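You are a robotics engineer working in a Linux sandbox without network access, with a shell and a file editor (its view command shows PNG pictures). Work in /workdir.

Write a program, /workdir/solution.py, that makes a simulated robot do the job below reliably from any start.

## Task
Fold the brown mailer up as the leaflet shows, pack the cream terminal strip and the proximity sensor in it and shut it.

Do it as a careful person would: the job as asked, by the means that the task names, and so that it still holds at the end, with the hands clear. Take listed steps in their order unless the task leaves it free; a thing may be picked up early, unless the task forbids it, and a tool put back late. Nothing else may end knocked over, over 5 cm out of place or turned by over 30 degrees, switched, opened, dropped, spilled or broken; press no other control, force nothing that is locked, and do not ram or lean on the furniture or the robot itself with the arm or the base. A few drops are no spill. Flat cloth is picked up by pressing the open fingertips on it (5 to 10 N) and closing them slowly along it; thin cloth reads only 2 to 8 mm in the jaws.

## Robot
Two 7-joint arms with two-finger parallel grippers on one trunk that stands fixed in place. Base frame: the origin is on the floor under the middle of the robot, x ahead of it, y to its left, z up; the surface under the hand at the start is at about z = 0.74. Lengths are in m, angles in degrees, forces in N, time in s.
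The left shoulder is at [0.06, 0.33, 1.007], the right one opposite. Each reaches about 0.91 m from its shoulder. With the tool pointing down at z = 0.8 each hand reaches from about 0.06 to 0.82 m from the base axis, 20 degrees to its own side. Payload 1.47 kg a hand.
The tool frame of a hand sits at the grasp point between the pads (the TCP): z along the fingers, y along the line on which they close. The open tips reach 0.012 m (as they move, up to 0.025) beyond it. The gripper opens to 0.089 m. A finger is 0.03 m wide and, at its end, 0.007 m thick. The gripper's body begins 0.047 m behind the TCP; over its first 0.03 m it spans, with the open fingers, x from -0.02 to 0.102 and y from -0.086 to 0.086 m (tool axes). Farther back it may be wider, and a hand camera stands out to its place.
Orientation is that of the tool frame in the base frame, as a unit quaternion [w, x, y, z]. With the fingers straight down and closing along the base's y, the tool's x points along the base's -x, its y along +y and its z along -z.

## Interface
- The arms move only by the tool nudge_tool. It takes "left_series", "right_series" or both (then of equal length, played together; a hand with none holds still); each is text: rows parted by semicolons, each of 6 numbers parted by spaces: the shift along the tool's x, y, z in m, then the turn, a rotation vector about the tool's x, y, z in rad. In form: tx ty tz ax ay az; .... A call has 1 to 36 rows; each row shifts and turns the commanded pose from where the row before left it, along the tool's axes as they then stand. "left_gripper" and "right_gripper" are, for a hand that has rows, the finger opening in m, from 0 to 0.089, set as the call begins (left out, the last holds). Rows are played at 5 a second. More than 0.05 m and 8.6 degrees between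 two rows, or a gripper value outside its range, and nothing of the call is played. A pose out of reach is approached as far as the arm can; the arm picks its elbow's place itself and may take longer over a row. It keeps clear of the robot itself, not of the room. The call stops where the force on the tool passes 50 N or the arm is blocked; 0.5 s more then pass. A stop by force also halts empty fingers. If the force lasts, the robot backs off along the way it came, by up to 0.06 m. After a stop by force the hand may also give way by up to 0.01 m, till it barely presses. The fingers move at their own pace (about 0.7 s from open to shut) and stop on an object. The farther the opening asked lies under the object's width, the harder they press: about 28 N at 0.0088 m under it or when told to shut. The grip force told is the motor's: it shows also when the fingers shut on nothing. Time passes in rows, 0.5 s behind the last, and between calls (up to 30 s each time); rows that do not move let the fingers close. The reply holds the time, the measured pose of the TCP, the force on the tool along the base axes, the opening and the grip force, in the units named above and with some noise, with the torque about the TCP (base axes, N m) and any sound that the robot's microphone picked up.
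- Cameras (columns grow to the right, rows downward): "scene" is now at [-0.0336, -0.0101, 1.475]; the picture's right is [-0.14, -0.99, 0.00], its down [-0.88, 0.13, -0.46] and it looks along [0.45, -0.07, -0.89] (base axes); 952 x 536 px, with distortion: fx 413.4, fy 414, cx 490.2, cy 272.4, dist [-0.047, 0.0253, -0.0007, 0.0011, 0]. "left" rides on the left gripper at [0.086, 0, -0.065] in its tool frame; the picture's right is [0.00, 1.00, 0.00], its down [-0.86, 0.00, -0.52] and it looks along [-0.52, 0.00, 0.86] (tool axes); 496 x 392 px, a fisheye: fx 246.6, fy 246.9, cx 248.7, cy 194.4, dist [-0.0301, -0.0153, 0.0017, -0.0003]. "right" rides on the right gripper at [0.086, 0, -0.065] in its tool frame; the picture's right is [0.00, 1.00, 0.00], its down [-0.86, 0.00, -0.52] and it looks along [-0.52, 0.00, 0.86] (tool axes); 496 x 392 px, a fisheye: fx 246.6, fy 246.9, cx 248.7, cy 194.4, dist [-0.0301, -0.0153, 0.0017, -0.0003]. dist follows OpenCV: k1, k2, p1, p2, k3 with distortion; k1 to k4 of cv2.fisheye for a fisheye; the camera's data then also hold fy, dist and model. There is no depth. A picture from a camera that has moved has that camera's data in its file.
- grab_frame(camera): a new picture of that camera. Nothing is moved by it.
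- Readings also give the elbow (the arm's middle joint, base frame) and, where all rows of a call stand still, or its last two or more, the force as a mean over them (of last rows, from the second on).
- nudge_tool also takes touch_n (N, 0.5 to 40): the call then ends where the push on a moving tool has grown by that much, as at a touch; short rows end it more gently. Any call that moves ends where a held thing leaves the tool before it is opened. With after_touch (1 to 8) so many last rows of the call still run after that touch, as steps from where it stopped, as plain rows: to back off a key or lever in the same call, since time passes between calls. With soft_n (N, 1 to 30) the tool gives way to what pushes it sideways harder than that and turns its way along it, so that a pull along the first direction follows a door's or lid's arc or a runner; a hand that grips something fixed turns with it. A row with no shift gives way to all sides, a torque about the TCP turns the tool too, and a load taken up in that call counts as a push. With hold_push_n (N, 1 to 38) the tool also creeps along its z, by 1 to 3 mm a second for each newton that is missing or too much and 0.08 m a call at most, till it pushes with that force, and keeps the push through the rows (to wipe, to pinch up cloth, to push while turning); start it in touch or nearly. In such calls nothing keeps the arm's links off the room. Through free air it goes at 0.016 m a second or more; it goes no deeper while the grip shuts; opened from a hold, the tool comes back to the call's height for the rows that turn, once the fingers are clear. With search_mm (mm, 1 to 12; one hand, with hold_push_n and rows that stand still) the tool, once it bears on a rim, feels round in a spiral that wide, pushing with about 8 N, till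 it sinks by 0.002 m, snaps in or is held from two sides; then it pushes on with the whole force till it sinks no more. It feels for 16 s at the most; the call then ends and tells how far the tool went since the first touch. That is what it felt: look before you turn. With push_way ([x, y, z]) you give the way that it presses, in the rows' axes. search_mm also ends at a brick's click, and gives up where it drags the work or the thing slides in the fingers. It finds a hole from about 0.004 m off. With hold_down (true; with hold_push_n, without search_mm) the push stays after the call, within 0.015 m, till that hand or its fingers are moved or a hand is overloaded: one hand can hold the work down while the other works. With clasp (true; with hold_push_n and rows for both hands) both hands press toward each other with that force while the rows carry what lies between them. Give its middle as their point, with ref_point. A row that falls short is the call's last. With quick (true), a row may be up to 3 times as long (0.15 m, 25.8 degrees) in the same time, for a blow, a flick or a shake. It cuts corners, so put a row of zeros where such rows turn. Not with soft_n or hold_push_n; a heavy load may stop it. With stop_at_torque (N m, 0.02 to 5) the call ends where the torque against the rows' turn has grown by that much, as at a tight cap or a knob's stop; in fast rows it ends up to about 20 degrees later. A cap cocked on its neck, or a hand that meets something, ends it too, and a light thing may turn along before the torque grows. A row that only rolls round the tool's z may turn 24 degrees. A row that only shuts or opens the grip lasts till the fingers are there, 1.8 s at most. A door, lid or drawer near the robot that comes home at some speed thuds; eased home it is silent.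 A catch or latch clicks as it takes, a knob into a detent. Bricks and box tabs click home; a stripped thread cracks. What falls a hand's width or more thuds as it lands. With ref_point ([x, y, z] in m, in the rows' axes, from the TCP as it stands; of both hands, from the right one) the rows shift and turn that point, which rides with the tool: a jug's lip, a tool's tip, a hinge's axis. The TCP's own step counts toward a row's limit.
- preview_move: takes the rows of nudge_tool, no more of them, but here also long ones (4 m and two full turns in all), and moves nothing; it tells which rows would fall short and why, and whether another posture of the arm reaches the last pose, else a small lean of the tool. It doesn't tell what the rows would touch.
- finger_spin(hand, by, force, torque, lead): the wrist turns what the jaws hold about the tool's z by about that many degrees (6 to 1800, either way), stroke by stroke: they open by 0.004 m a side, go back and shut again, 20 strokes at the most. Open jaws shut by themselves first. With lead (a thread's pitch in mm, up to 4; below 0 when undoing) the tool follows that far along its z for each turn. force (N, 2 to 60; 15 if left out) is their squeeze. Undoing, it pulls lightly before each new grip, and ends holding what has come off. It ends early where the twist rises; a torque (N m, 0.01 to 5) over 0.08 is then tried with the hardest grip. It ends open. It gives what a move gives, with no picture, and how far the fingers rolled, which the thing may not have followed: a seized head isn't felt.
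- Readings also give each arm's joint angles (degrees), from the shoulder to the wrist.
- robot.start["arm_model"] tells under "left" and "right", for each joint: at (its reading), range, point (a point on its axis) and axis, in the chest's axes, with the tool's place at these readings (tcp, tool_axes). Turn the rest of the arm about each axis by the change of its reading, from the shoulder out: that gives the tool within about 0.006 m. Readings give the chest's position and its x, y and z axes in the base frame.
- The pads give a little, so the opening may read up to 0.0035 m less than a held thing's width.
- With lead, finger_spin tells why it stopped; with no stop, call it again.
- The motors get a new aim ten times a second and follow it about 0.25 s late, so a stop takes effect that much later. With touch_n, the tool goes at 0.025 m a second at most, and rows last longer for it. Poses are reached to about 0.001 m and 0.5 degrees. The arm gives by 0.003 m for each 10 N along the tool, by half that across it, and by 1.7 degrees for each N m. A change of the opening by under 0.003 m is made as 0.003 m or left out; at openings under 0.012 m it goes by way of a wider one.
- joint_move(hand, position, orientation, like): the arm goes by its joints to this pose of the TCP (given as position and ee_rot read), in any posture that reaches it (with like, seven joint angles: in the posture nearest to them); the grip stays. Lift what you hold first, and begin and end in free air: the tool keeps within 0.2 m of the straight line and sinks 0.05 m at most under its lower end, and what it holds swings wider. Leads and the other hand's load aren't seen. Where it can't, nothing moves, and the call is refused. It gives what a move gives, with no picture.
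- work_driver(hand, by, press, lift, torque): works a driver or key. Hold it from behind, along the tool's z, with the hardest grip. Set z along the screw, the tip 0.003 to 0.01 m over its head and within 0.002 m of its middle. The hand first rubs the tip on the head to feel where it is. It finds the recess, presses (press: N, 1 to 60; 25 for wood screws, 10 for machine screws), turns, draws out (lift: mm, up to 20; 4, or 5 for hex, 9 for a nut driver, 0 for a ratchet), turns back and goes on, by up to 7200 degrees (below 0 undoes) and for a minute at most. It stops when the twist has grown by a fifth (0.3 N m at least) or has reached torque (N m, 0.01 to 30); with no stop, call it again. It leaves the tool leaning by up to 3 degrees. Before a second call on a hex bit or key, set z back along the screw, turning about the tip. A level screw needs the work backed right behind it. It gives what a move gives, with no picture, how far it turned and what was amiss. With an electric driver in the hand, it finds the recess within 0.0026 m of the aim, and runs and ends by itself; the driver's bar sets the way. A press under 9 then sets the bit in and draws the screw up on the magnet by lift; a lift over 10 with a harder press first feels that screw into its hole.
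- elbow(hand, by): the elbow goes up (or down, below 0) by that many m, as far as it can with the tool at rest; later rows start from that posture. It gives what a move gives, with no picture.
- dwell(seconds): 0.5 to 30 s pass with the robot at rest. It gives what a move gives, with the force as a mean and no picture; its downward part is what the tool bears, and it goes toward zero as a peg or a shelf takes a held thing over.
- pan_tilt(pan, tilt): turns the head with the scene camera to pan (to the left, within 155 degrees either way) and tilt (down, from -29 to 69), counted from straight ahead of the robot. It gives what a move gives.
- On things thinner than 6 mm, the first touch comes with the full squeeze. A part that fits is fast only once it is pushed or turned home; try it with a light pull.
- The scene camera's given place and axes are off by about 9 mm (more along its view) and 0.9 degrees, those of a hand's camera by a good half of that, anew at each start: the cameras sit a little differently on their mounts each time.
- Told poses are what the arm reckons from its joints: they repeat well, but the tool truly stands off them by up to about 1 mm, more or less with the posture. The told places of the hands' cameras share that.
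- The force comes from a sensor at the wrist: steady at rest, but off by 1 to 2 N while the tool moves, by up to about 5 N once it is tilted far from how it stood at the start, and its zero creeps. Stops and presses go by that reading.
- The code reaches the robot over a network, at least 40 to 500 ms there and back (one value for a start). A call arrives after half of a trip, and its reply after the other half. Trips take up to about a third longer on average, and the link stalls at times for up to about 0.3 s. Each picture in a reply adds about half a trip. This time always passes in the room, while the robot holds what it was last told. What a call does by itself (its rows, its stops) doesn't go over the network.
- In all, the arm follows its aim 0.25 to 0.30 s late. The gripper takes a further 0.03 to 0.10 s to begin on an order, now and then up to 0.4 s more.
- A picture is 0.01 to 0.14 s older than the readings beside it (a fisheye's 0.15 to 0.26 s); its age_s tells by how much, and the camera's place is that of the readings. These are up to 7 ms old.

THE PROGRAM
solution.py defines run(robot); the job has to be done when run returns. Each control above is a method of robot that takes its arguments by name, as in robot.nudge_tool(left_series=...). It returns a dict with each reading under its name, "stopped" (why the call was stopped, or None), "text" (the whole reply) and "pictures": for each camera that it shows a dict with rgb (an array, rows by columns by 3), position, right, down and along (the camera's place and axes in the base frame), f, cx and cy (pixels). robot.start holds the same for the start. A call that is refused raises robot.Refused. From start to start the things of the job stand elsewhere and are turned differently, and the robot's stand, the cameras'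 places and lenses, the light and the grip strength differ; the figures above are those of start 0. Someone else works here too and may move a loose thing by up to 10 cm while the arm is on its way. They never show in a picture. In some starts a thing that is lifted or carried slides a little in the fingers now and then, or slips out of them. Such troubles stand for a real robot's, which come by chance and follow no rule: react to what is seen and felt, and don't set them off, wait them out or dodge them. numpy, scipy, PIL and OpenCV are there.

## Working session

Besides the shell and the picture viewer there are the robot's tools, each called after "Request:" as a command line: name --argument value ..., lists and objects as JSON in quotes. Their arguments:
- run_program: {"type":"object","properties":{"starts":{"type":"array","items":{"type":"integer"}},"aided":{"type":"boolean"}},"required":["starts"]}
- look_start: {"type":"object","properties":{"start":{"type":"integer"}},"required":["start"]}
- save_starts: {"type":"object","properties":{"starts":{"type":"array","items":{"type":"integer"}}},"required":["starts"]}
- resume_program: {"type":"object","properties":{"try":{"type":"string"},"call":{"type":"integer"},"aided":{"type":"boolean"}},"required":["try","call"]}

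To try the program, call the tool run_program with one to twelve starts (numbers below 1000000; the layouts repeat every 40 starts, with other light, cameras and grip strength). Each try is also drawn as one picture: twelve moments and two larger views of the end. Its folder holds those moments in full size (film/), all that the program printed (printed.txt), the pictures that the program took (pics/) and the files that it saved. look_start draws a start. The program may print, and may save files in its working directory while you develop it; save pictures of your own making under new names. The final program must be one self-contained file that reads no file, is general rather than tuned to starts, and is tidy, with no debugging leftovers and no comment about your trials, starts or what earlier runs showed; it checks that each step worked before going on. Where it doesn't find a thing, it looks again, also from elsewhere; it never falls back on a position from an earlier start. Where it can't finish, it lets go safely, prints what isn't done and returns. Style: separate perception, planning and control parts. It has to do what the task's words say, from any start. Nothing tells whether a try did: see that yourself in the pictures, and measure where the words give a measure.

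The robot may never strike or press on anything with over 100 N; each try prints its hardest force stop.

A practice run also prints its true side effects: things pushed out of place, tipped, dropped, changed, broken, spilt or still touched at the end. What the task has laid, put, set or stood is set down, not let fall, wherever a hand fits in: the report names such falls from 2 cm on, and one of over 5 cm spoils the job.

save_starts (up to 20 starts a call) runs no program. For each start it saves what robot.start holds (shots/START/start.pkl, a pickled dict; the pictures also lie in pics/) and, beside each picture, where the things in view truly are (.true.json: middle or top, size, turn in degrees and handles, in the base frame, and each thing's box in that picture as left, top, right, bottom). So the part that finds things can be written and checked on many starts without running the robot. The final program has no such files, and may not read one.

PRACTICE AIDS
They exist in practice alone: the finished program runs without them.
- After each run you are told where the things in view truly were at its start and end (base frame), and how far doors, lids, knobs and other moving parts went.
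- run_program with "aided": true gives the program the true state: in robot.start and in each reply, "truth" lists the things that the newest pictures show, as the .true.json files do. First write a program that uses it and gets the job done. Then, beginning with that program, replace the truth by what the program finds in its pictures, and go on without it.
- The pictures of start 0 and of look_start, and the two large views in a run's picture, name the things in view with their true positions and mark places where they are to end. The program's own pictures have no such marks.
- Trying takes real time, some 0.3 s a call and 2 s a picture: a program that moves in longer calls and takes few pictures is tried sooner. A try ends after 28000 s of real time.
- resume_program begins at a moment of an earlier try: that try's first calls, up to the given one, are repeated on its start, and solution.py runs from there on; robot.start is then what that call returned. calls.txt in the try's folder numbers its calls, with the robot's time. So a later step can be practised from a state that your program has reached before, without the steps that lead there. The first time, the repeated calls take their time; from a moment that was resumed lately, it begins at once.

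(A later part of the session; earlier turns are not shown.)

```bash
cd /workdir; cat src/e_postures.py src/f_control.py; cat dev/t1.py dev/t2.py dev/survey.py
```

```text
# ======================================================================================
# Planning: the postures of the arms
# ======================================================================================

ARM_RADII = np.array([60, 60, 62, 55, 50, 50, 55, 48, 45, 50, 42, 28])
HEAD_POST = (-70.0, 0.0, 40.0)


class Arm:
    """An arm's kinematics, for many postures at once."""

    def __init__(self, start, side):
        model = start["arm_model"][NAME[side]]
        chest = pose_of(1000 * np.array(start["chest position"]), np.array(start["chest axes"]).T)
        axes = np.array(model["axis"]) @ chest[:3, :3].T
        self.zero, self.limits = np.array(model["at"]), np.array(model["range"])
        self.points = apply(chest, 1000 * np.array(model["point"]))
        self.axes = axes / np.linalg.norm(axes, axis=1, keepdims=True)
        self.tool = chest @ pose_of(1000 * np.array(model["tcp"]), Rotation.from_matrix(np.array(model["tool_axes"]).T).as_matrix())

    def chain(self, joints):
        """The tool's position and rotation, and the point and axis of each joint."""
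        rotation, shift, points, axes = np.tile(np.eye(3), (len(joints), 1, 1)), 0, [], []
        for point, axis, change in zip(self.points, self.axes, np.radians(joints - self.zero).T):
            points.append(rotation @ point + shift)
            axes.append(rotation @ axis)
            rotation = rotation @ Rotation.from_rotvec(np.outer(change, axis)).as_matrix()
            shift = points[-1] - rotation @ point
        return rotation @ self.tool[:3, 3] + shift, rotation @ self.tool[:3, :3], np.stack(points, 1), np.stack(axes, 1)

    def solve(self, joints, pose, rounds):
        """Moves postures to a pose by the least turn of the joints, as the robot does; also gives their miss."""
        for left in range(rounds, -1, -1):
            position, rotation, points, axes = self.chain(joints)
            miss = np.c_[pose[:3, 3] - position, 300 * rotvec(pose[:3, :3] @ rotation.transpose(0, 2, 1))]
            if not left:
                return joints, np.linalg.norm(miss, axis=1)
            effect = np.concatenate([np.cross(axes, position[:, None] - points), 300 * axes], axis=2)
            change = np.degrees(effect @ np.linalg.solve(effect.transpose(0, 2, 1) @ effect + 20 * np.eye(6), miss[..., None]))[..., 0]
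            change /= np.maximum(1, abs(change).max(axis=1, keepdims=True) / 20)
            joints = np.clip(joints + change, *self.limits.T)

    def postures(self, pose):
        """A spread of the postures that reach a pose."""
        seeds = [(shoulder, 20, twist, 100, forearm, 70, roll) for shoulder in range(-90, 91, 30)
                 for twist in (-70, -25, 25, 70) for forearm in (-60, 60) for roll in (-110, 0, 110)]
        joints, miss = self.solve(np.array(seeds, float), pose, 25)
        joints = joints[miss < 1]
        return joints[np.unique(np.round(joints / 25), axis=0, return_index=True)[1]]

    def balls(self, joints):
        """The middles of the balls, of ARM_RADII, that stand for the arm from the upper arm to the camera."""
        position, rotation, points, axes = self.chain(joints)
        shoulder, upper, elbow, wrist = points[:, 0], points[:, 2], points[:, 3], points[:, 4]
        fore = wrist + axes[:, 4] * ((elbow - wrist) * axes[:, 4]).sum(axis=1, keepdims=True)
        hand = [position + rotation @ spot for spot in ((0, 0, -247), (0, 0, -175), (0, 0, -100), (0, 0, -35), (88, 0, -82))]
        return np.stack([(shoulder + upper) / 2, upper, elbow, 0.8 * fore + 0.2 * wrist, 0.55 * fore + 0.45 * wrist,
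                         0.3 * fore + 0.7 * wrist, wrist, *hand], axis=1)


class Planner:
    """Chooses among ways, and the posture in which to begin one, by following them through in thought."""

    def __init__(self, start):
        self.arms = {side: Arm(start, side) for side in NAME}
        self.room, self.middle = (-650.0, 650.0), (480.0, 0.0)
        posts = [((*arm.points[0, :2], 68.0), TABLE_Z + 290) for arm in self.arms.values()] + [(HEAD_POST, TABLE_Z + 760)]
        self.body = np.array([(x, y, z, radius) for (x, y, radius), top in posts for z in np.arange(TABLE_Z, top, 55)])

    def home(self, side, rotation):
        """The hand's pose out at its own side, where the arm can change its posture freely."""
        x, y = self.middle
        return pose_of((max(400, x - 70), y + side * 290, TABLE_Z + 320), rotation)

    def strain(self, side, joints, other):
        """How near postures come to the joints' limits, the robot itself, the table and its ends."""
        arm = self.arms[side]
        balls = arm.balls(joints)
        others = np.c_[self.arms[-side].balls(other[None])[0], ARM_RADII]

        def clearance(things, first):
            distance = np.linalg.norm(balls[:, first:, None] - things[:, :3], axis=3)
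            return (distance - ARM_RADII[first:, None] - things[:, 3]).min(axis=(1, 2))

        low, high = self.room
        inside = (np.minimum(balls[..., 1] - low, high - balls[..., 1]) - ARM_RADII).min(axis=1)
        height = (balls[:, :7, 2] - ARM_RADII[:7]).min(axis=1) - TABLE_Z
        margin = np.minimum(joints - arm.limits[:, 0], arm.limits[:, 1] - joints).min(axis=1)
        wants = np.c_[(50 - clearance(self.body, 2)) / 25, (30 - clearance(others, 0)) / 25, (40 - inside) / 25,
                      (150 - height) / 50, (20 - margin) / 8, (joints[:, 3] - 135) / 12, (25 - abs(joints[:, 5])) / 15]
        return (np.maximum(wants, 0) ** 2).sum(axis=1)

    def follow(self, side, joints, poses, other):
        """The cost, for each of several postures at the first pose, of going on through the others."""
        worst, travel = np.zeros(len(joints)), np.zeros(len(joints))
        for pose in densify(poses[0], poses[1:], 40, 10):
            moved, miss = self.arms[side].solve(joints, pose, 3)
            travel += np.linalg.norm(moved - joints, axis=1)
            joints = moved
            worst = np.maximum(worst, self.strain(side, joints, other) + 2 * miss)
        return worst + travel / 500, joints

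    def choose(self, side, ways, other):
        """Of ways (lists of poses) the number of the best, the posture for it at home, and the cost.

        A way earlier in the list is liked better.
        """
        options = []
        for number, way in enumerate(ways):
            home = self.home(side, way[0][:3, :3])
            joints = self.arms[side].postures(home)
            if len(joints):
                costs, _ = self.follow(side, joints, [home] + way, other)
                options.append((costs.min() + 0.5 * number, number, joints[costs.argmin()]))
        cost, number, joints = min(options, key=lambda option: option[0])
        return number, joints, cost


# ======================================================================================
# Control
# ======================================================================================

ROWS_A_CALL = 36
FULL_OPENING = 88.0


class Rig:
    """Turns poses into the robot's calls and keeps its latest readings."""

    def __init__(self, robot):
        self.robot, self.readings, self.clicks = robot, robot.start, 0
        self.aims = {side: self.pose(side) for side in NAME}

    def read(self, side, name):
        return np.array(self.readings[f"{NAME[side]}_{name}"])

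    def pose(self, side):
        w, x, y, z = self.read(side, "ee_rot")
        return pose_of(1000 * self.read(side, "position"), Rotation.from_quat([x, y, z, w]).as_matrix())

    def opening(self, side):
        return 1000 * float(self.read(side, "opening"))

    def force(self, side):
        return self.read(side, "wrist_force")

    def joints(self, side):
        return self.read(side, "joint angles")

    def call(self, control, **arguments):
        """Runs one of the robot's controls and gives why it stopped, or None."""
        try:
            self.readings = getattr(self.robot, control)(**arguments)
        except self.robot.Refused as refusal:
            raise Failed(f"the robot refused {control}: {refusal}") from refusal
        self.clicks += sum(line.count("click") for line in self.readings["text"].splitlines() if line.startswith("heard"))
        return self.readings["stopped"]

    def look(self, camera):
        return View(camera, self.robot.grab_frame(camera=camera)["pictures"][camera])

    def wait(self, seconds):
        self.call("dwell", seconds=seconds)

    def settle(self, side):
        """Reckons further rows from where the tool is measured to be."""
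        self.aims[side] = self.pose(side)

    def play(self, side, poses, grip=None, **options):
        """Plays one row for each pose and gives why the hand stopped, or None."""
        if grip is not None:
            options[f"{NAME[side]}_gripper"] = grip / 1000
        for first in range(0, len(poses), ROWS_A_CALL):
            part = poses[first:first + ROWS_A_CALL]
            steps = [np.linalg.solve(before, after) for before, after in zip([self.aims[side]] + part, part)]
            rows = [" ".join(f"{value:.6f}" for value in (*step[:3, 3] / 1000, *rotvec(step[:3, :3]))) for step in steps]
            stopped = self.call("nudge_tool", **{f"{NAME[side]}_series": "; ".join(rows)}, **options)
            self.aims[side] = part[-1]
            if "out of reach" in self.readings["text"]:
                stopped = stopped or (gap(self.pose(side), part[-1])[0] > 10 and "the pose is out of reach")
                self.settle(side)
            if stopped:
                self.settle(side)
                return stopped
        return None

    def move(self, side, poses, grip=None, step=20.0, turn_step=6.0):
        """Goes through poses. A flap that leaves the open jaws is no reason to stop."""
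        way = densify(self.aims[side], poses, step, turn_step)
        for _ in range(3):
            stopped = self.play(side, way, grip)
            if not stopped:
                return
            if "left the tool" not in stopped:
                break
            nearest = int(np.argmin([sum(gap(self.aims[side], pose)) for pose in way]))
            way = densify(self.aims[side], way[nearest:], step + 1, turn_step + 1)
        raise Failed(f"the {NAME[side]} hand was held up: {stopped}")

    def grip(self, side, opening):
        self.play(side, [self.aims[side]] * 2, opening)

    def touch(self, side, poses, force, step=2.5):
        """Goes gently through poses till the push has grown by force; tells whether it did."""
        return bool(self.play(side, densify(self.aims[side], poses, step, 3), touch_n=force))

    def push(self, side, poses, force, way, **options):
        """Plays rows while the tool keeps up a push along a way given in the base frame."""
        along = self.aims[side][:3, :3].T @ way / np.linalg.norm(way)
        return self.play(side, poses, hold_push_n=float(force), push_way=along.tolist(), **options)

    def press_down(self, side, force):
        """Keeps pressing down where the tool is, while the other hand works."""
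        self.push(side, [self.aims[side]] * 5, force, (0, 0, -1), hold_down=True)
        self.settle(side)

    def swing(self, side, pose, joints):
        """Goes to a pose by the joints, into the posture nearest to the one given."""
        x, y, z, w = Rotation.from_matrix(pose[:3, :3]).as_quat().tolist()
        stopped = self.call("joint_move", hand=NAME[side], position=(pose[:3, 3] / 1000).tolist(),
                            orientation=[w, x, y, z], like=joints.tolist())
        self.settle(side)
        if stopped:
            raise Failed(f"the {NAME[side]} arm was held up: {stopped}")
import pickle,json,glob,time
exec(''.join(open('/workdir/src/'+f).read() for f in ('a_geometry.py','b_mailer.py','c_perception.py')))
np.set_printoptions(suppress=True,precision=2,linewidth=200)
def truth(n):
    T={}
    for f in glob.glob(f'/workdir/shots/{n}/pics/*.true.json'):
        d=json.load(open(f))
        for t in (d if isinstance(d,list) else d.get('things',d)): T[t['name']]=t
    return T
def overlay(S,view,m,zoom=2):
    im=cv2.resize((255*(view.rgb[...,::-1]/255)**.7).astype(np.uint8),None,fx=zoom,fy=zoom,interpolation=cv2.INTER_CUBIC)
    nums,hits,nor,n=S.match_outline(view,m,3)
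    for rim in m.rims((1.5,)):
        cv2.polylines(im,[np.round(16*(zoom*(view.project(rim,S.mounts[view.camera])+.5)-.5)).astype(np.int32)],True,(0,255,255),1,cv2.LINE_AA,4)
    for h in hits: cv2.circle(im,tuple(np.round(zoom*(h+.5)-.5).astype(int).tolist()),1,(0,0,255),-1)
    return im
exec(open('/workdir/dev/t1.py').read())
exec(''.join(open('/workdir/src/'+f).read() for f in ('d_ways.py','e_postures.py')))
ST=pickle.load(open('/workdir/shots/0/start.pkl','rb'))
PL=Planner(ST)
def flat(way,m): return [m.frame@p for leg in way.values() for p in leg]
PARK={s:PL.choose(s,[[PL.home(s,aim(s,INWARD))]*2],np.array([-60.,0,0,60,0,60,0]))[1] for s in NAME}
def trace(s,q,poses,other):
    J=[];q=q[None];w=0
    for p in densify(poses[0],poses[1:],40,10):
        q,miss=PL.arms[s].solve(q,p,3);J.append(q[0]);w=max(w,miss[0])
    J=np.array(J);return J,w
def study(name,s,ways,m,other=None,detail=True,mid=True):
    other=PARK[-s] if other is None else other
    out=[]; PL.middle=(m.x,m.y) if mid else (480,0)
    for w in ways:
        f=flat(w,m); n,q,c=PL.choose(s,[f],other)
        J,miss=trace(s,q,[PL.home(s,f[0][:3,:3])]+f,other)
        out.append((c,J,miss))
    if detail:
        for c,J,miss in out: print('%-10s %+d c=%5.1f miss %.1f'%(name,s,c,miss),' '.join('%4d..%-4d'%(a,b) for a,b in zip(J.min(0),J.max(0))))
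    return out

import pickle
def run(robot):
    rig, sight, planner = Rig(robot), Sight(), Planner(robot.start)
    log = {'start': View('scene', robot.start['pictures']['scene']).told}
    pics = []
    def look(cam):
        p = robot.grab_frame(camera=cam)['pictures'][cam]; pics.append((cam, p)); return View(cam, p)
    for s in NAME:
        p = rig.pose(s); home = planner.home(s, p[:3, :3])
        rig.move(s, [pose_of((*p[:2, 3], max(p[2, 3], TABLE_Z + 290)), p[:3, :3]), home], FULL_OPENING, 45, 8)
    v = look('scene'); m = sight.search_blank(v); m, sh = sight.fit([v], m)
    print(m, sh)
    for s in NAME:
        way = [tips_at((min(m.x + 20, 520), m.y + s * 50, TABLE_Z + 240), aim(s, c, 12), FULL_OPENING) for c in (25, 110, 195)]
        n, q, c = planner.choose(s, [way], rig.joints(-s))
        rig.swing(s, planner.home(s, way[0][:3, :3]), q); print(c, q.round(), rig.joints(s))
        for p in way:
            rig.move(s, [p], None, 45, 8); look(NAME[s])
        rig.move(s, [shifted(planner.home(s, way[1][:3, :3]), (-60, s * 150, 30))], None, 45, 8)
    look('scene')
    pickle.dump((pics, robot.start.get('truth')), open('pics.pkl', 'wb'))
    print(rig.readings['time_s'])
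```

```bash
cd /workdir; wc dev/s*.py dev/lib0.py dev/lib2.py; cat dev/s1.py dev/s2.py
```

```text
   28   253  1414 dev/s1.py
   25   361  1743 dev/s2.py
   41   317  1644 dev/s3.py
   56   601  3228 dev/s4.py
   41   473  2335 dev/s5.py
   23   139  1191 dev/survey.py
  130   970  6776 dev/lib0.py
   38   411  2369 dev/lib2.py
  382  3525 20700 total

def lift_base(g, M, s=1):
    A, B = HAND[s], HAND[-s]
    o = 0.04
    g.grip(B, 0); g.grip(A, o)
    H = rx(s * 20) @ ry(32) @ OUT(-s)
    W = ry(-5) @ OUT(s); off = [0, -s * o / 2, tiplen(o)]
    y = s * 26
    g.jump(B, M.tip((100, -s * 40, 130), H))
    g.jump(A, at(M, (-125, y, 100), W, off))
    hold(g, M, B, 97, s * 10, H, 25, z=8)
    note(g, M, 'held', B)
    g.go(A, [at(M, (-124, y, 12), W, off)])
    g.go(A, [at(M, (-124, y, -5), W, off)], step=0.002, touch_n=2)
    z0 = where(g, M, A, off)[2]
    g.go(A, [at(M, (-117.5, y, z0 + .3), W, off)], step=0.002)
    N = 5
    g.play({A: [g.cmd[A]] * 5}, hold_push_n=N, push_way=way_of(g, M, A, (1, 0, 0))); note(g, M, 'seat', A, off)
    def pt(a, r=173.5):
        c, sn = cs(a); return M.R @ np.array([-r * c, 0, r * sn]) / 1000
    for a0, a1, n in ((0, 10, 10), (10, 24, 11), (24, 38, 10), (38, 52, 10), (52, 66, 10)):
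        p, R = g.cmd[A]; c, sn = cs((a0 + a1) / 2 + 4)
        g.play({A: [(p + pt(a) - pt(a0), R) for a in np.linspace(a0, a1, n + 1)[1:]]}, hold_push_n=N, push_way=way_of(g, M, A, (c, 0, -sn)))
        note(g, M, 'up %d' % a1, A, off)
    p, R = g.cmd[A]; c, sn = cs(58)
    g.play({A: [(p + pt(a) - pt(66), R) for a in np.linspace(66, 46, 10)[1:]]}, hold_push_n=3, push_way=way_of(g, M, A, (c, 0, -sn))); note(g, M, 'back', A, off)
    g.cmd[A] = g.pose(A)
    g.shift(A, M.R @ [-0.02, 0, 0.005]); note(g, M, 'free', A, off)

def over_front(g, M, s, top=141):
    A = HAND[s]; o = 0.04
    W = rx(-s * 10) @ ry(-5) @ OUT(s); off = [0, -s * o / 2, tiplen(o)]; y = -s * 18
    def pt(a, r=46):
        c, sn = cs(a); return at(M, (-56.5 - max(r * c, 61 * c) - 1.5 * sn, y, 1.5 + r * sn - 1.5 * c), W, off)
    g.go(A, [at(M, (-108, y, 90), W, off), at(M, (-108, y, 34), W, off)], grip=o)
    g.play({A: [pt(a) for a in lin(45, top, 4)] + [pt(top)] * 2}); note(g, M, 'front', A, off)
    g.wait(14); note(g, M, 'w', A, off)
    g.play({A: [pt(a) for a in lin(top, 90, 5)] + [at(M, (-72, y, 50), W, off), at(M, (-75, y, 75), W, off), at(M, (-75, y, 100), W, off)]}); note(g, M, 'rest', A, off)

def over_back(g, M, s, top=141):
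    A = HAND[s]; y = s * 0
    def pt(a, r, lean, t=8):
        c, sn = cs(a); return at(M, (56.5 + r * c + t * sn, y, 1.5 + r * sn - min(t * c, 4 * c)), rx(-s * 10) @ ry(lean) @ OUT(s), TIP)
    W = rx(-s * 10) @ OUT(s)
    def edge(a, lean):
        c, sn = cs(a); return at(M, (56.5 + 229.5 * c + 13, y, 229.5 * sn - 26), rx(-s * 10) @ ry(lean) @ OUT(s), TIP)
    g.go(A, [at(M, (-75, y, 250), W, TIP), at(M, (215, y, 250), W, TIP), edge(46, 0)], grip=0)
    g.play({A: [edge(a, max(0, a - 70) / 2) for a in lin(46, 100, 3)]}); note(g, M, 'edge', A)
    g.go(A, [pt(106, 180, 24), pt(106, 120, 24)], step=0.008); note(g, M, 'mid', A)
    g.go(A, [pt(106, 52, 24)], step=0.008); note(g, M, 'low', A)
    g.play({A: [pt(a, 52, 24 - (a - 106) / 2, 8 - (a - 106) / 12) for a in lin(106, top, 3)]}); note(g, M, 'top', A)
    g.wait(14); note(g, M, 'w', A)
    g.play({A: [pt(a, 52, 24 - (a - 106) / 2, 8 - (a - 106) / 12) for a in lin(top, 106, 4)] + [pt(a, 52 + (106 - a), 24 + (106 - a) * .7) for a in lin(106, 76, 4)]}); note(g, M, 'rest', A)
```

```bash
cd /workdir; cat dev/s3.py dev/s4.py dev/s5.py; cat dev/geo.py | head -60
```

```text
def pinch_front(g, M, s, y=25, lean=20, be=90):
    A = HAND[s]
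    def pin(be, r):
        c, sn = cs(be); return at(M, (-56.5 - r * c, s * y, 1.5 + r * sn), ry(be - 90) @ rx(-s * lean) @ OUT(s), TIP)
    f = M.ang.get('F', 83)
    g.go(A, [pin(f, 110)], grip=0.03)
    g.go(A, [pin(f, 30)], step=0.015)
    g.grip(A, 0); note(g, M, 'pinch', A)
    g.go(A, [pin(be, 29.5)], rot=3); note(g, M, 'hold', A)
    return pin

def fold_ear(g, M, s, e, top=140):
    # e=-1 front, +1 back
    A = HAND[s]
    def pt(a, r=38):
        c, sn = cs(a)
        fore = e * (10 - 25 * np.clip(a, 0, 140) / 140)
        R = ry(fore) @ rx(-s * 30) @ OUT(s)
        n = np.array([e * c, s * sn, 0])
        t = 1.5 + abs(n @ R[:, 0]) * 15 + abs(n @ R[:, 1]) * 7
        p = np.array([e * (56.5 - r * sn), s * (90 + r * c), 17]) + t * n
        return at(M, p, R, TIP)
    p, R = pt(-25)
    out = M.R @ [0, s * .05, .04]
    g.go(A, [(p + out + [0, 0, .03], R), (p + out, R)], grip=0)
    g.go(A, [(p, R)], step=.015, touch_n=6); note(g, M, 'behind', A)
    a0 = -25
    for a1 in (45, 90, top):
        g.play({A: [pt(a) for a in lin(a0, a1, 6)]}, touch_n=12); note(g, M, 'ear %d' % a1, A); a0 = a1
    g.wait(12); note(g, M, 'w', A)
    g.play({A: [pt(a) for a in lin(top, 55, 8)]}); note(g, M, 'rest', A)
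    g.shift(A, out + [0, 0, .03])

def carry(g, M, s, o, yaw):
    A = HAND[s]; p, R = g.cmd[A]
    N = Frame.__new__(Frame); N.o = np.r_[o, 0.74]; N.R = rz(yaw)
    T = N.R @ M.R.T; up = np.array([0, 0, .003])
    q = N.o + T @ (p - M.o)
    g.go(A, [(p + up, R), (q + up, T @ R), (q, T @ R)], step=0.01, rot=3); note(g, N, 'carried', A)
    return N

def SIDE(s, lean, yaw=0, pitch=0): return rz(s * yaw) @ rx(-s * lean) @ ry(-pitch) @ DOWN
CORN = np.array([(x, y, z) for x in (-15, 15) for y, z in ((-4, 0), (4, 0), (-7, -4), (7, -4))], float)
def ear_pose(M, s, e, a, R, wall, r=30, z=26):
    c, sn = cs(a); W = ry(e * (90 - wall))
    n = W @ [e * c, s * sn, 0]; d = W @ [-e * sn, s * c, 0]
    t = 1.5 - (CORN @ R.T @ n).min()
    return at(M, np.array([e * 56.5, 0, 1.5]) + W @ [0, s * 90, z] + r * d + t * n, R, TIP)
def fold_ear(g, M, s, e, wall, top=148):
    A = HAND[s]; R = SIDE(s, 55, 15 if e > 0 else 0)
    pt = lambda a: ear_pose(M, s, e, a, R, wall)
    p, Q = pt(-20); out = M.R @ [0, s * .05, .02]
    g.go(A, [(p + out, Q), (p, Q)], grip=0, step=.02); note(g, M, 'behind', A)
    g.play({A: [pt(a) for a in lin(-20, top, 6)]}); note(g, M, 'ear', A)
    g.wait(12); note(g, M, 'w', A)
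    g.play({A: [pt(a) for a in lin(top, 70, 8)]}); note(g, M, 'rest', A)
    g.shift(A, M.R @ [0, s * .06, .02])


def rolled(M, s, pose, a, y=140):
    c = M.P(0, -s * y, 3); T = M.R @ rx(s * a) @ M.R.T
    return c + T @ (pose[0] - c), T @ pose[1]
def pinch_tuck(g, M, s, b):
    A = HAND[s]
    def pin(be, r, y=40):
        c, sn = cs(be); return at(M, (56.5 + r * c, s * y, 1.5 + r * sn), ry(90 - be) @ rx(-s * 20) @ OUT(s), TIP)
    g.go(A, [at(M, (-40, s * 40, 270), rx(-s * 20) @ OUT(s), TIP), pin(b, 265)], grip=0.07)
    g.go(A, [pin(b, 200)], step=.015)
    g.grip(A, 0); note(g, M, 'pinch', A)
    g.play({A: [pin(a, 200) for a in lin(b, 91, 2)]})
    g.shift(A, [0, 0, -.002]); note(g, M, 'press', A)
def raise_side(g, M, s, piv=140, roll=9):
    A, B = HAND[s], HAND[-s]
    fing = lambda y, z, lean: at(M, (-5, s * y, z), SIDE(s, lean, 0, 10), TIP)
    g.go(A, [fing(250, 70, 55), fing(250, 30, 55)], grip=0); base = g.cmd[B]
    g.play({B: [rolled(M, s, base, a, piv) for a in lin(0, roll, 1.5)]}); note(g, M, 'rolled', B)
    g.go(A, [fing(196, 32, 55), fing(194, 45, 55)], step=.01)
    g.play({B: [rolled(M, s, base, a, piv) for a in lin(roll, 0, 1.5)]}); note(g, M, 'back', B)
    g.go(A, [fing(172, 77, 55), fing(140, 98, 50)], step=.008); note(g, M, 'arc', A)
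def roll_in(g, M, s):
    A = HAND[s]
    def jaw(y, z, lean, o): return at(M, (-5, s * y, z), SIDE(s, lean, 0, 10), [0, -s * o / 2, tiplen(o)])
    o = .06
    g.go(A, [jaw(142, 98, 50, o)], grip=o, step=.006)
    g.go(A, [jaw(97, 110, 42, o), jaw(68, 104, 34, o), jaw(50, 88, 27, o), jaw(42, 68, 20, o)], step=.006); note(g, M, 'flat', A)
    g.wait(10); note(g, M, 'w', A)
    for o, y, z, lean in ((.06, 41, 52, 18), (.05, 48, 40, 12), (.035, 61, 28, 6), (.022, 74, 20, 0), (.004, 88, 21, 0)):
        g.go(A, [jaw(y, z, lean, o)], grip=o, step=.004); note(g, M, 'roll %.0f' % (1000 * g.last[A + '_opening']), A)
    for i in range(2):
        g.grip(A, .018); g.grip(A, .004); g.wait(1); note(g, M, 'sq %.1f' % (1000 * g.last[A + '_opening']), A)
        if g.last[A + '_opening'] < .0105: break
    g.grip(A, .022); note(g, M, 'open', A)
    P = lambda z: at(M, (0, s * 89.8, z), SIDE(s, 0, 0, 10), TIP)
    g.go(A, [P(85)]); g.grip(A, 0); note(g, M, 'above', A)
    g.go(A, [P(60)], step=.002, touch_n=20); note(g, M, 'top', A)
    g.go(A, [P(100)]); sync(g, A); note(g, M, 'away', A)

def WING(s, lean=78): return rx(-s * lean) @ OUT(-s)
FC = np.array([(x, y, z) for x in (-15, 15) for y, z in ((0, 0), (4, 0), (7, -4))], float)
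def wing_pose(M, s, a, o, r=40, z=123):
    c, sn = cs(a); R = WING(s)
    d = np.array([-sn, s * c, 0]); n = np.array([c, s * sn, 0])
    t = 1.5 - ((FC * [1, s, 1]) @ R.T @ n).min()
    return at(M, np.array([56.5, s * 82, z]) + r * d + t * n, R, [0, s * o / 2, tiplen(o)])
def fold_wing(g, M, s):
    A = HAND[s]; o = .056
    p, R = wing_pose(M, s, -20, o)
    g.grip(A, o)
    g.jump(A, (p + M.R @ [0, s * .07, .05], R)); print(g.last[A + '_joint angles'])
    g.go(A, [(p + M.R @ [0, s * .04, .0], R), (p, R)]); note(g, M, 'behind', A, keys=KL)
    a0 = -20
    for a1 in (20, 60, 100, 135):
        g.play({A: [wing_pose(M, s, a, o) for a in lin(a0, a1, 5)]}); note(g, M, 'wing %d' % a1, A, keys=KL); a0 = a1
    for o, x in ((.036, 50), (.02, 52), (.003, 55)):
        g.go(A, [at(M, (x, s * 48, 123), R0(M, s), [0, 0, tiplen(o)])], grip=o, step=.005); note(g, M, 'sq %.1f' % (1000 * g.last[A + '_opening']), A, keys=KL)
def R0(M, s): return WING(s)
KL = ('B', 'lid', 'tuck', 'lw', 'rw')
HINGE = np.array([56.5, 0, 64.3])
def about_lid(M, pose, a):
    c = M.P(*HINGE); T = M.R @ ry(-a) @ M.R.T
    return c + T @ (pose[0] - c), T @ pose[1]
def tuck_pose(M, s, l, t, o, pitch, r=43, y=15):
    R = ry(-pitch) @ OUT(s); c, sn = cs(l); T = HINGE + 109.7 * np.array([-sn, 0, c]) + [0, s * y, 0]
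    c, sn = cs(l + t); d = np.array([-sn, 0, c]); n = np.array([c, 0, sn])
    k = 1.5 - ((FC * [1, -s, 1]) @ R.T @ n).min()
    return at(M, T + r * d + k * n, R, [0, -s * o / 2, tiplen(o)])
def leave_wing(g, M, s, l=0):
    A = HAND[s]
    P = lambda x, y, o: about_lid(M, at(M, (x, s * y, 123 + (y - 48) * .2), WING(s), [0, 0, tiplen(o)]), l)
    g.go(A, [P(50, 50, .024)], grip=.024)
    g.go(A, [P(50, 110, .024), P(55, 160, .024)], step=.01); note(g, M, 'left wing', A, keys=KL)
def tuck_pinch(M, s, t, r=46, y=50, lean=86, flip=-1):
    T = HINGE + [0, s * y, 109.7]; c, sn = cs(t)
    return at(M, T + r * np.array([-sn, 0, c]), ry(-t) @ rx(-s * lean) @ OUT(-s * flip), TIP)
def lid_press(M, s, l, r=95, y=35, lean=25):
    c, sn = cs(l)
    return at(M, HINGE + [0, s * y, 0] + r * np.array([-sn, 0, c]) + 1.5 * np.array([c, 0, sn]) + [0, 0, 3], SIDE(s, lean, 0, l - 90 + 0), TIP)
import numpy as np, cv2
exec(open('/workdir/dev/lib0.py').read().split('class Kin')[0])
def _side(s):
    n = 'l' if s > 0 else 'r'
    m = lambda P: [(x, s * y) for x, y in P]
    return {
     n + 'fe': ('F', (0, s * 90), (s, 0), m([(-59.5, 90), (-59.5, 140), (-99, 140), (-113, 117), (-116, 90)])),
     n + 'be': ('B', (0, s * 90), (s, 0), m([(59.5, 90), (59.5, 140), (99, 140), (113, 117), (116, 90)])),
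     n + 'o': ('base', (0, s * 93.3), (s, 0), m([(-56, 93.3), (56, 93.3), (56, 156.3), (-56, 156.3)])),
     n + 't': (n + 'o', (0, s * 156.3), (s, 0), m([(-54, 156.3), (54, 156.3), (54, 163.2), (-54, 163.2)])),
     n + 'i': (n + 't', (0, s * 163.2), (s, 0), m([(-52, 163.2), (52, 163.2), (49, 223), (-49, 223)])),
     n + 'w': ('lid', (0, s * 82), (s, 0), m([(123, 82), (220, 82), (202, 134), (158, 134)]))}
PAN = {'base': (None, None, None, [(-56.5, -93.3), (56.5, -93.3), (56.5, 93.3), (-56.5, 93.3)]),
       'F': ('base', (-56.5, 0), (0, 1), [(-56.5, -90), (-117.3, -90), (-117.3, 90), (-56.5, 90)]),
       'B': ('base', (56.5, 0), (0, -1), [(56.5, -90), (119.3, -90), (119.3, 90), (56.5, 90)]),
       'lid': ('B', (119.3, 0), (0, -1), [(119.3, -82), (229, -82), (229, 82), (119.3, 82)]),
       'tuck': ('lid', (229, 0), (0, -1), [(229, -78), (275, -78), (286, -66), (286, 66), (275, 78), (229, 78)]),
       **_side(1), **_side(-1)}
def poses(A, base=None):
    T = {'base': base or (np.eye(3), np.zeros(3))}
    for k, (par, pv, ax, _) in PAN.items():
        if par:
            R, t = T[par]; Q = turn((*ax, 0), A.get(k, 0)); c = np.array([*pv, 1.5])
            T[k] = R @ Q, t + R @ (c - Q @ c)
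    return T
def _box(x, y, z, st=3.):
    g = [np.linspace(a, b, int(abs(b - a) / st) + 2) for a, b in (x, y, z)]
    G = np.stack(np.meshgrid(*g, indexing='ij'), -1); m = np.ones(G.shape[:3], bool); m[1:-1, 1:-1, 1:-1] = False
    return G[m]
def _prism(poly, ax, w, st=3.):
    out = []
    for a, b in zip(poly, poly[1:] + poly[:1]):
        a, b = np.array(a, float), np.array(b, float)
        for u in np.linspace(0, 1, int(np.linalg.norm(b - a) / st) + 2):
            p = a + u * (b - a)
            for v in np.linspace(-w, w, int(2 * w / st) + 2): out.append((p[0], v, p[1]) if ax == 'y' else (v, p[0], p[1]))
    return np.array(out)
def _cyl(r, z0, z1):
    return np.array([(r * np.cos(a), r * np.sin(a), z) for a in np.linspace(0, 6.28, 48) for z in np.arange(z0, z1, 5.)])
def tipl(o): return 24.5 + (np.sqrt(55**2 - (o / 2 - 9)**2) - np.sqrt(55**2 - 81))
_G = {}
def gripper(o):
    if o in _G: return _G[o]
    L = tipl(o); h = o / 2; u = o / 89.
    f = _prism([(h, L), (h + 4, L), (h + 7, L - 4), (h + 7, L - 10), (h + 12.5, L - 10), (h + 12.5, L - 40), (h, L - 40)], 'x', 15, 2.)
    el = (50 + 36 * np.sin(u * 1.5), -36 - 28 * u ** 1.5)
    k = _prism([(h + 2, L - 40), (h + 13, L - 40), (h + 24, L - 54 + 4 * u), el, (el[0], el[1] - 11), (45, -47 - 30 * u), (8 + 25 * u, -47)], 'x', 14)
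    mir = np.array([1, -1, 1])
    _G[o] = {'f+': f, 'f-': f * mir, 'link': np.vstack([k, k * mir]),
        'body': np.vstack([_box((-25, 25), (-50, 50), (-47, -80), 4), _box((-33, 33), (-50, 50), (-80, -150), 5)]),
        'block': _box((-57, -32), (-19, 19), (-118, -77)),
        'cam': np.vstack([_prism([(70, -73), (88, -63), (95, -63), (109, -85), (89, -96)], 'y', 20), _prism([(35, -123), (80, -94), (74, -85), (35, -110)], 'y', 15)]),
        'wrist': np.vstack([_cyl(40, -192, -150), _cyl(46, -290, -192)])}
    return _G[o]
def pdist(P, poly):
    poly = np.array(poly, float); q = P[:, :2]; d = np.full(len(P), 1e9); ins = np.ones(len(P), bool)
    e = np.roll(poly, -1, 0) - poly; sg = np.sign((poly[:, 0] * e[:, 1] - poly[:, 1] * e[:, 0]).sum())
    for a, v in zip(poly, e):
        w = q - a; t = np.clip(w @ v / (v @ v), 0, 1); d = np.minimum(d, np.linalg.norm(w - t[:, None] * v, axis=1))
        ins &= sg * (v[0] * w[:, 1] - v[1] * w[:, 0]) >= 0
```

View /workdir/start0/pics/000_scene.png

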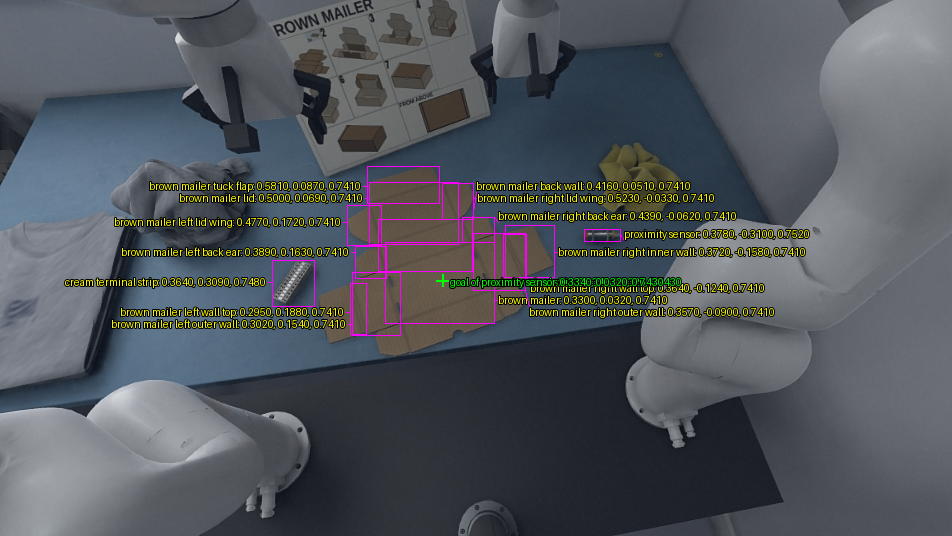

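```bash
cd /workdir; ls -t v | head -70; ls runs | tail -50 | tr '\n' ' '; ls shots | tr '\n' ' '; sed -n 60,200p dev/geo.py; cat dev/lib2.py
```

```text
s.png
top.png
m1.png
m0.png
a.png
leafs.png
d.png
c.png
b.png
m4.png
m3.png
m2.png
003_start5 004_start6 005_start6 006_start6 007_start6 008_start6 009_start6 010_start6 011_start6 012_start6 013_start6 014_start6 015_start6 016_start6 017_start6 018_start6 019_start6 020_start6 021_start6 022_start6 023_start6 024_start6 025_start6 026_start6 027_start6 028_start6 029_start6 030_start6 031_start6 032_start6 033_start6 034_start6 035_start6 036_start6 037_start6 038_start6 039_start6 040_start6 041_start6 042_start0 042_start16 042_start20 042_start30 0 1 10 11 12 13 14 15 16 17 18 19 2 20 21 22 23 24 25 26 27 28 29 3 30 31 32 33 34 35 36 37 38 39 4 5 6 7 8 9         ins &= sg * (v[0] * w[:, 1] - v[1] * w[:, 0]) >= 0
    dz = abs(P[:, 2] - 1.5) - 1.5
    return np.where(ins, dz, np.hypot(d, np.maximum(dz, 0)))
def world(tcp, R, o): return {k: v @ R.T + tcp for k, v in gripper(o).items()}
def clear(tcp, R, o, A, n=4, base=None, other=None):
    T = poses(A, base); out = []
    for k, P in world(tcp, R, o).items():
        out.append((P[:, 2].min(), k, 'table', P[P[:, 2].argmin()]))
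        for name, (Q, t) in T.items():
            d = pdist((P - t) @ Q, PAN[name][3]); i = d.argmin(); out.append((d[i], k, name, P[i]))
        if other is not None:
            from scipy.spatial import cKDTree
            d = cKDTree(np.vstack(list(world(*other).values()))).query(P)[0]; out.append((d.min(), k, 'other', P[d.argmin()]))
    out.sort(key=lambda v: v[0]); return out[:n]
def say(tag, c): print(tag, ' | '.join('%s-%s %.0f @%s' % (k, n, d, np.round(p).astype(int)) if i == 0 else '%s-%s %.0f' % (k, n, d) for i, (d, k, n, p) in enumerate(c)))
def OUT(s): return rz(-90 * s) @ DOWN
def cs(a): return np.cos(np.radians(a)), np.sin(np.radians(a))
def tcp(p, R, off=(0, 0, 24.5)): return np.array(p, float) - R @ np.array(off, float)
def draw(name, scenes):
    rows = []
    for A, hands in scenes:
        ims = []
        for ex, ey in (((0, -1, 0), (-1, 0, 0)), ((0, -1, 0), (0, 0, -1)), ((1, 0, 0), (0, 0, -1))):
            im = np.full((400, 480, 3), 255, np.uint8); B = np.array([ex, ey]).T; c = np.array([240, 200 if ey[2] == 0 else 380])
            for h in hands:
                for k, P in world(*h).items():
                    q = (P @ B + c).astype(int); q = q[(q[:, 0] >= 0) & (q[:, 0] < 480) & (q[:, 1] >= 0) & (q[:, 1] < 400)]; im[q[:, 1], q[:, 0]] = (90, 90, 90) if k[0] != 'f' else (200, 0, 0)
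            for k, (Q, t) in poses(A).items():
                P = np.c_[PAN[k][3], np.full(len(PAN[k][3]), 1.5)] @ Q.T + t
                cv2.polylines(im, [(P @ B + c).astype(np.int32)], True, (0, 100, 200), 1, cv2.LINE_AA)
            ims.append(im)
        rows.append(np.hstack(ims))
    cv2.imwrite(name, np.vstack(rows))

HAND = {1: 'left', -1: 'right'}
def OUT(s): return rz(-90 * s) @ DOWN
def cs(a): return np.cos(np.radians(a)), np.sin(np.radians(a))
def way_of(g, M, h, d): return [float(v) for v in g.cmd[h][1].T @ M.R @ unit(d)]
def ang(rep):
    T = tr(rep); return {v: T['brown mailer ' + k]['now'] for k, v in SHORT.items() if 'brown mailer ' + k in T}
def note(g, M, tag, h=None, off=(0, 0, .0245), keys=None):
    A = ang(g.last); m = tr(g.last).get('brown mailer')
    s = '%-8s' % tag
    if h: s += ' p%s f%s' % (where(g, M, h, off), M.R.T @ g.F(h))
    if m: s += ' c%s y%.0f t%.0f' % (M.R.T @ (np.array(m['centre']) - M.o) * 1000, m['yaw'] + 90, m['tilt'])
    print(s, ' '.join('%s=%.1f' % (k, v) for k, v in A.items() if (k in keys if keys else abs(v) > 1.5)))
PIV = {'front wall': (-56.5, 0), 'back wall': (56.5, 0), 'left outer wall': (0, 93.3), 'right outer wall': (0, -93.3)}
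def locate(g):
    T = tr(g.r.grab_frame(camera='scene'))
    a, b = [], []
    for k, v in PIV.items():
        if 'brown mailer ' + k in T: a.append(v); b.append(T['brown mailer ' + k]['pivot'][:2])
    if 'brown mailer' in T: a.append((0, 0)); b.append(T['brown mailer']['centre'][:2])
    a = np.array(a) / 1000; b = np.array(b); a0 = a - a.mean(0); b0 = b - b.mean(0)
    yaw = np.degrees(np.arctan2((a0[:, 0] * b0[:, 1] - a0[:, 1] * b0[:, 0]).sum(), (a0 * b0).sum()))
    if len(a) < 4:
        ax = [np.degrees(np.arctan2(T['brown mailer ' + k]['axis'][1], T['brown mailer ' + k]['axis'][0])) - d for k, d in (('front wall', 90), ('back wall', -90), ('left outer wall', 0), ('right outer wall', 180)) if 'brown mailer ' + k in T]
        yaw = np.mean([(v + 180) % 360 - 180 for v in ax])
    M = Frame.__new__(Frame); M.R = rz(yaw); M.o = np.r_[b.mean(0) - M.R[:2, :2] @ a.mean(0), 0.74]
    M.ang = {v: T['brown mailer ' + k]['now'] for k, v in SHORT.items() if 'brown mailer ' + k in T}
    print('locate', M.o[:2] * 1000, '%.1f' % yaw, len(a), ' '.join('%s=%.1f' % (k, v) for k, v in M.ang.items() if abs(v) > 1.5))
    return M
TIP = (0, 0, .0245)
def lin(a, b, step): return np.linspace(a, b, int(np.ceil(abs(b - a) / step)) + 1)[1:]
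def unhold(g, h, d=0.03):
    p, R = g.pose(h); g.cmd[h] = p, R
    g.go(h, [(p - R[:, 2] * d, R)])
def sync(g, h): g.cmd[h] = g.pose(h)
def unhold(g, h, d=0.03):
    sync(g, h); p, R = g.cmd[h]
    g.go(h, [(p - R[:, 2] * d, R)] ); sync(g, h)
```

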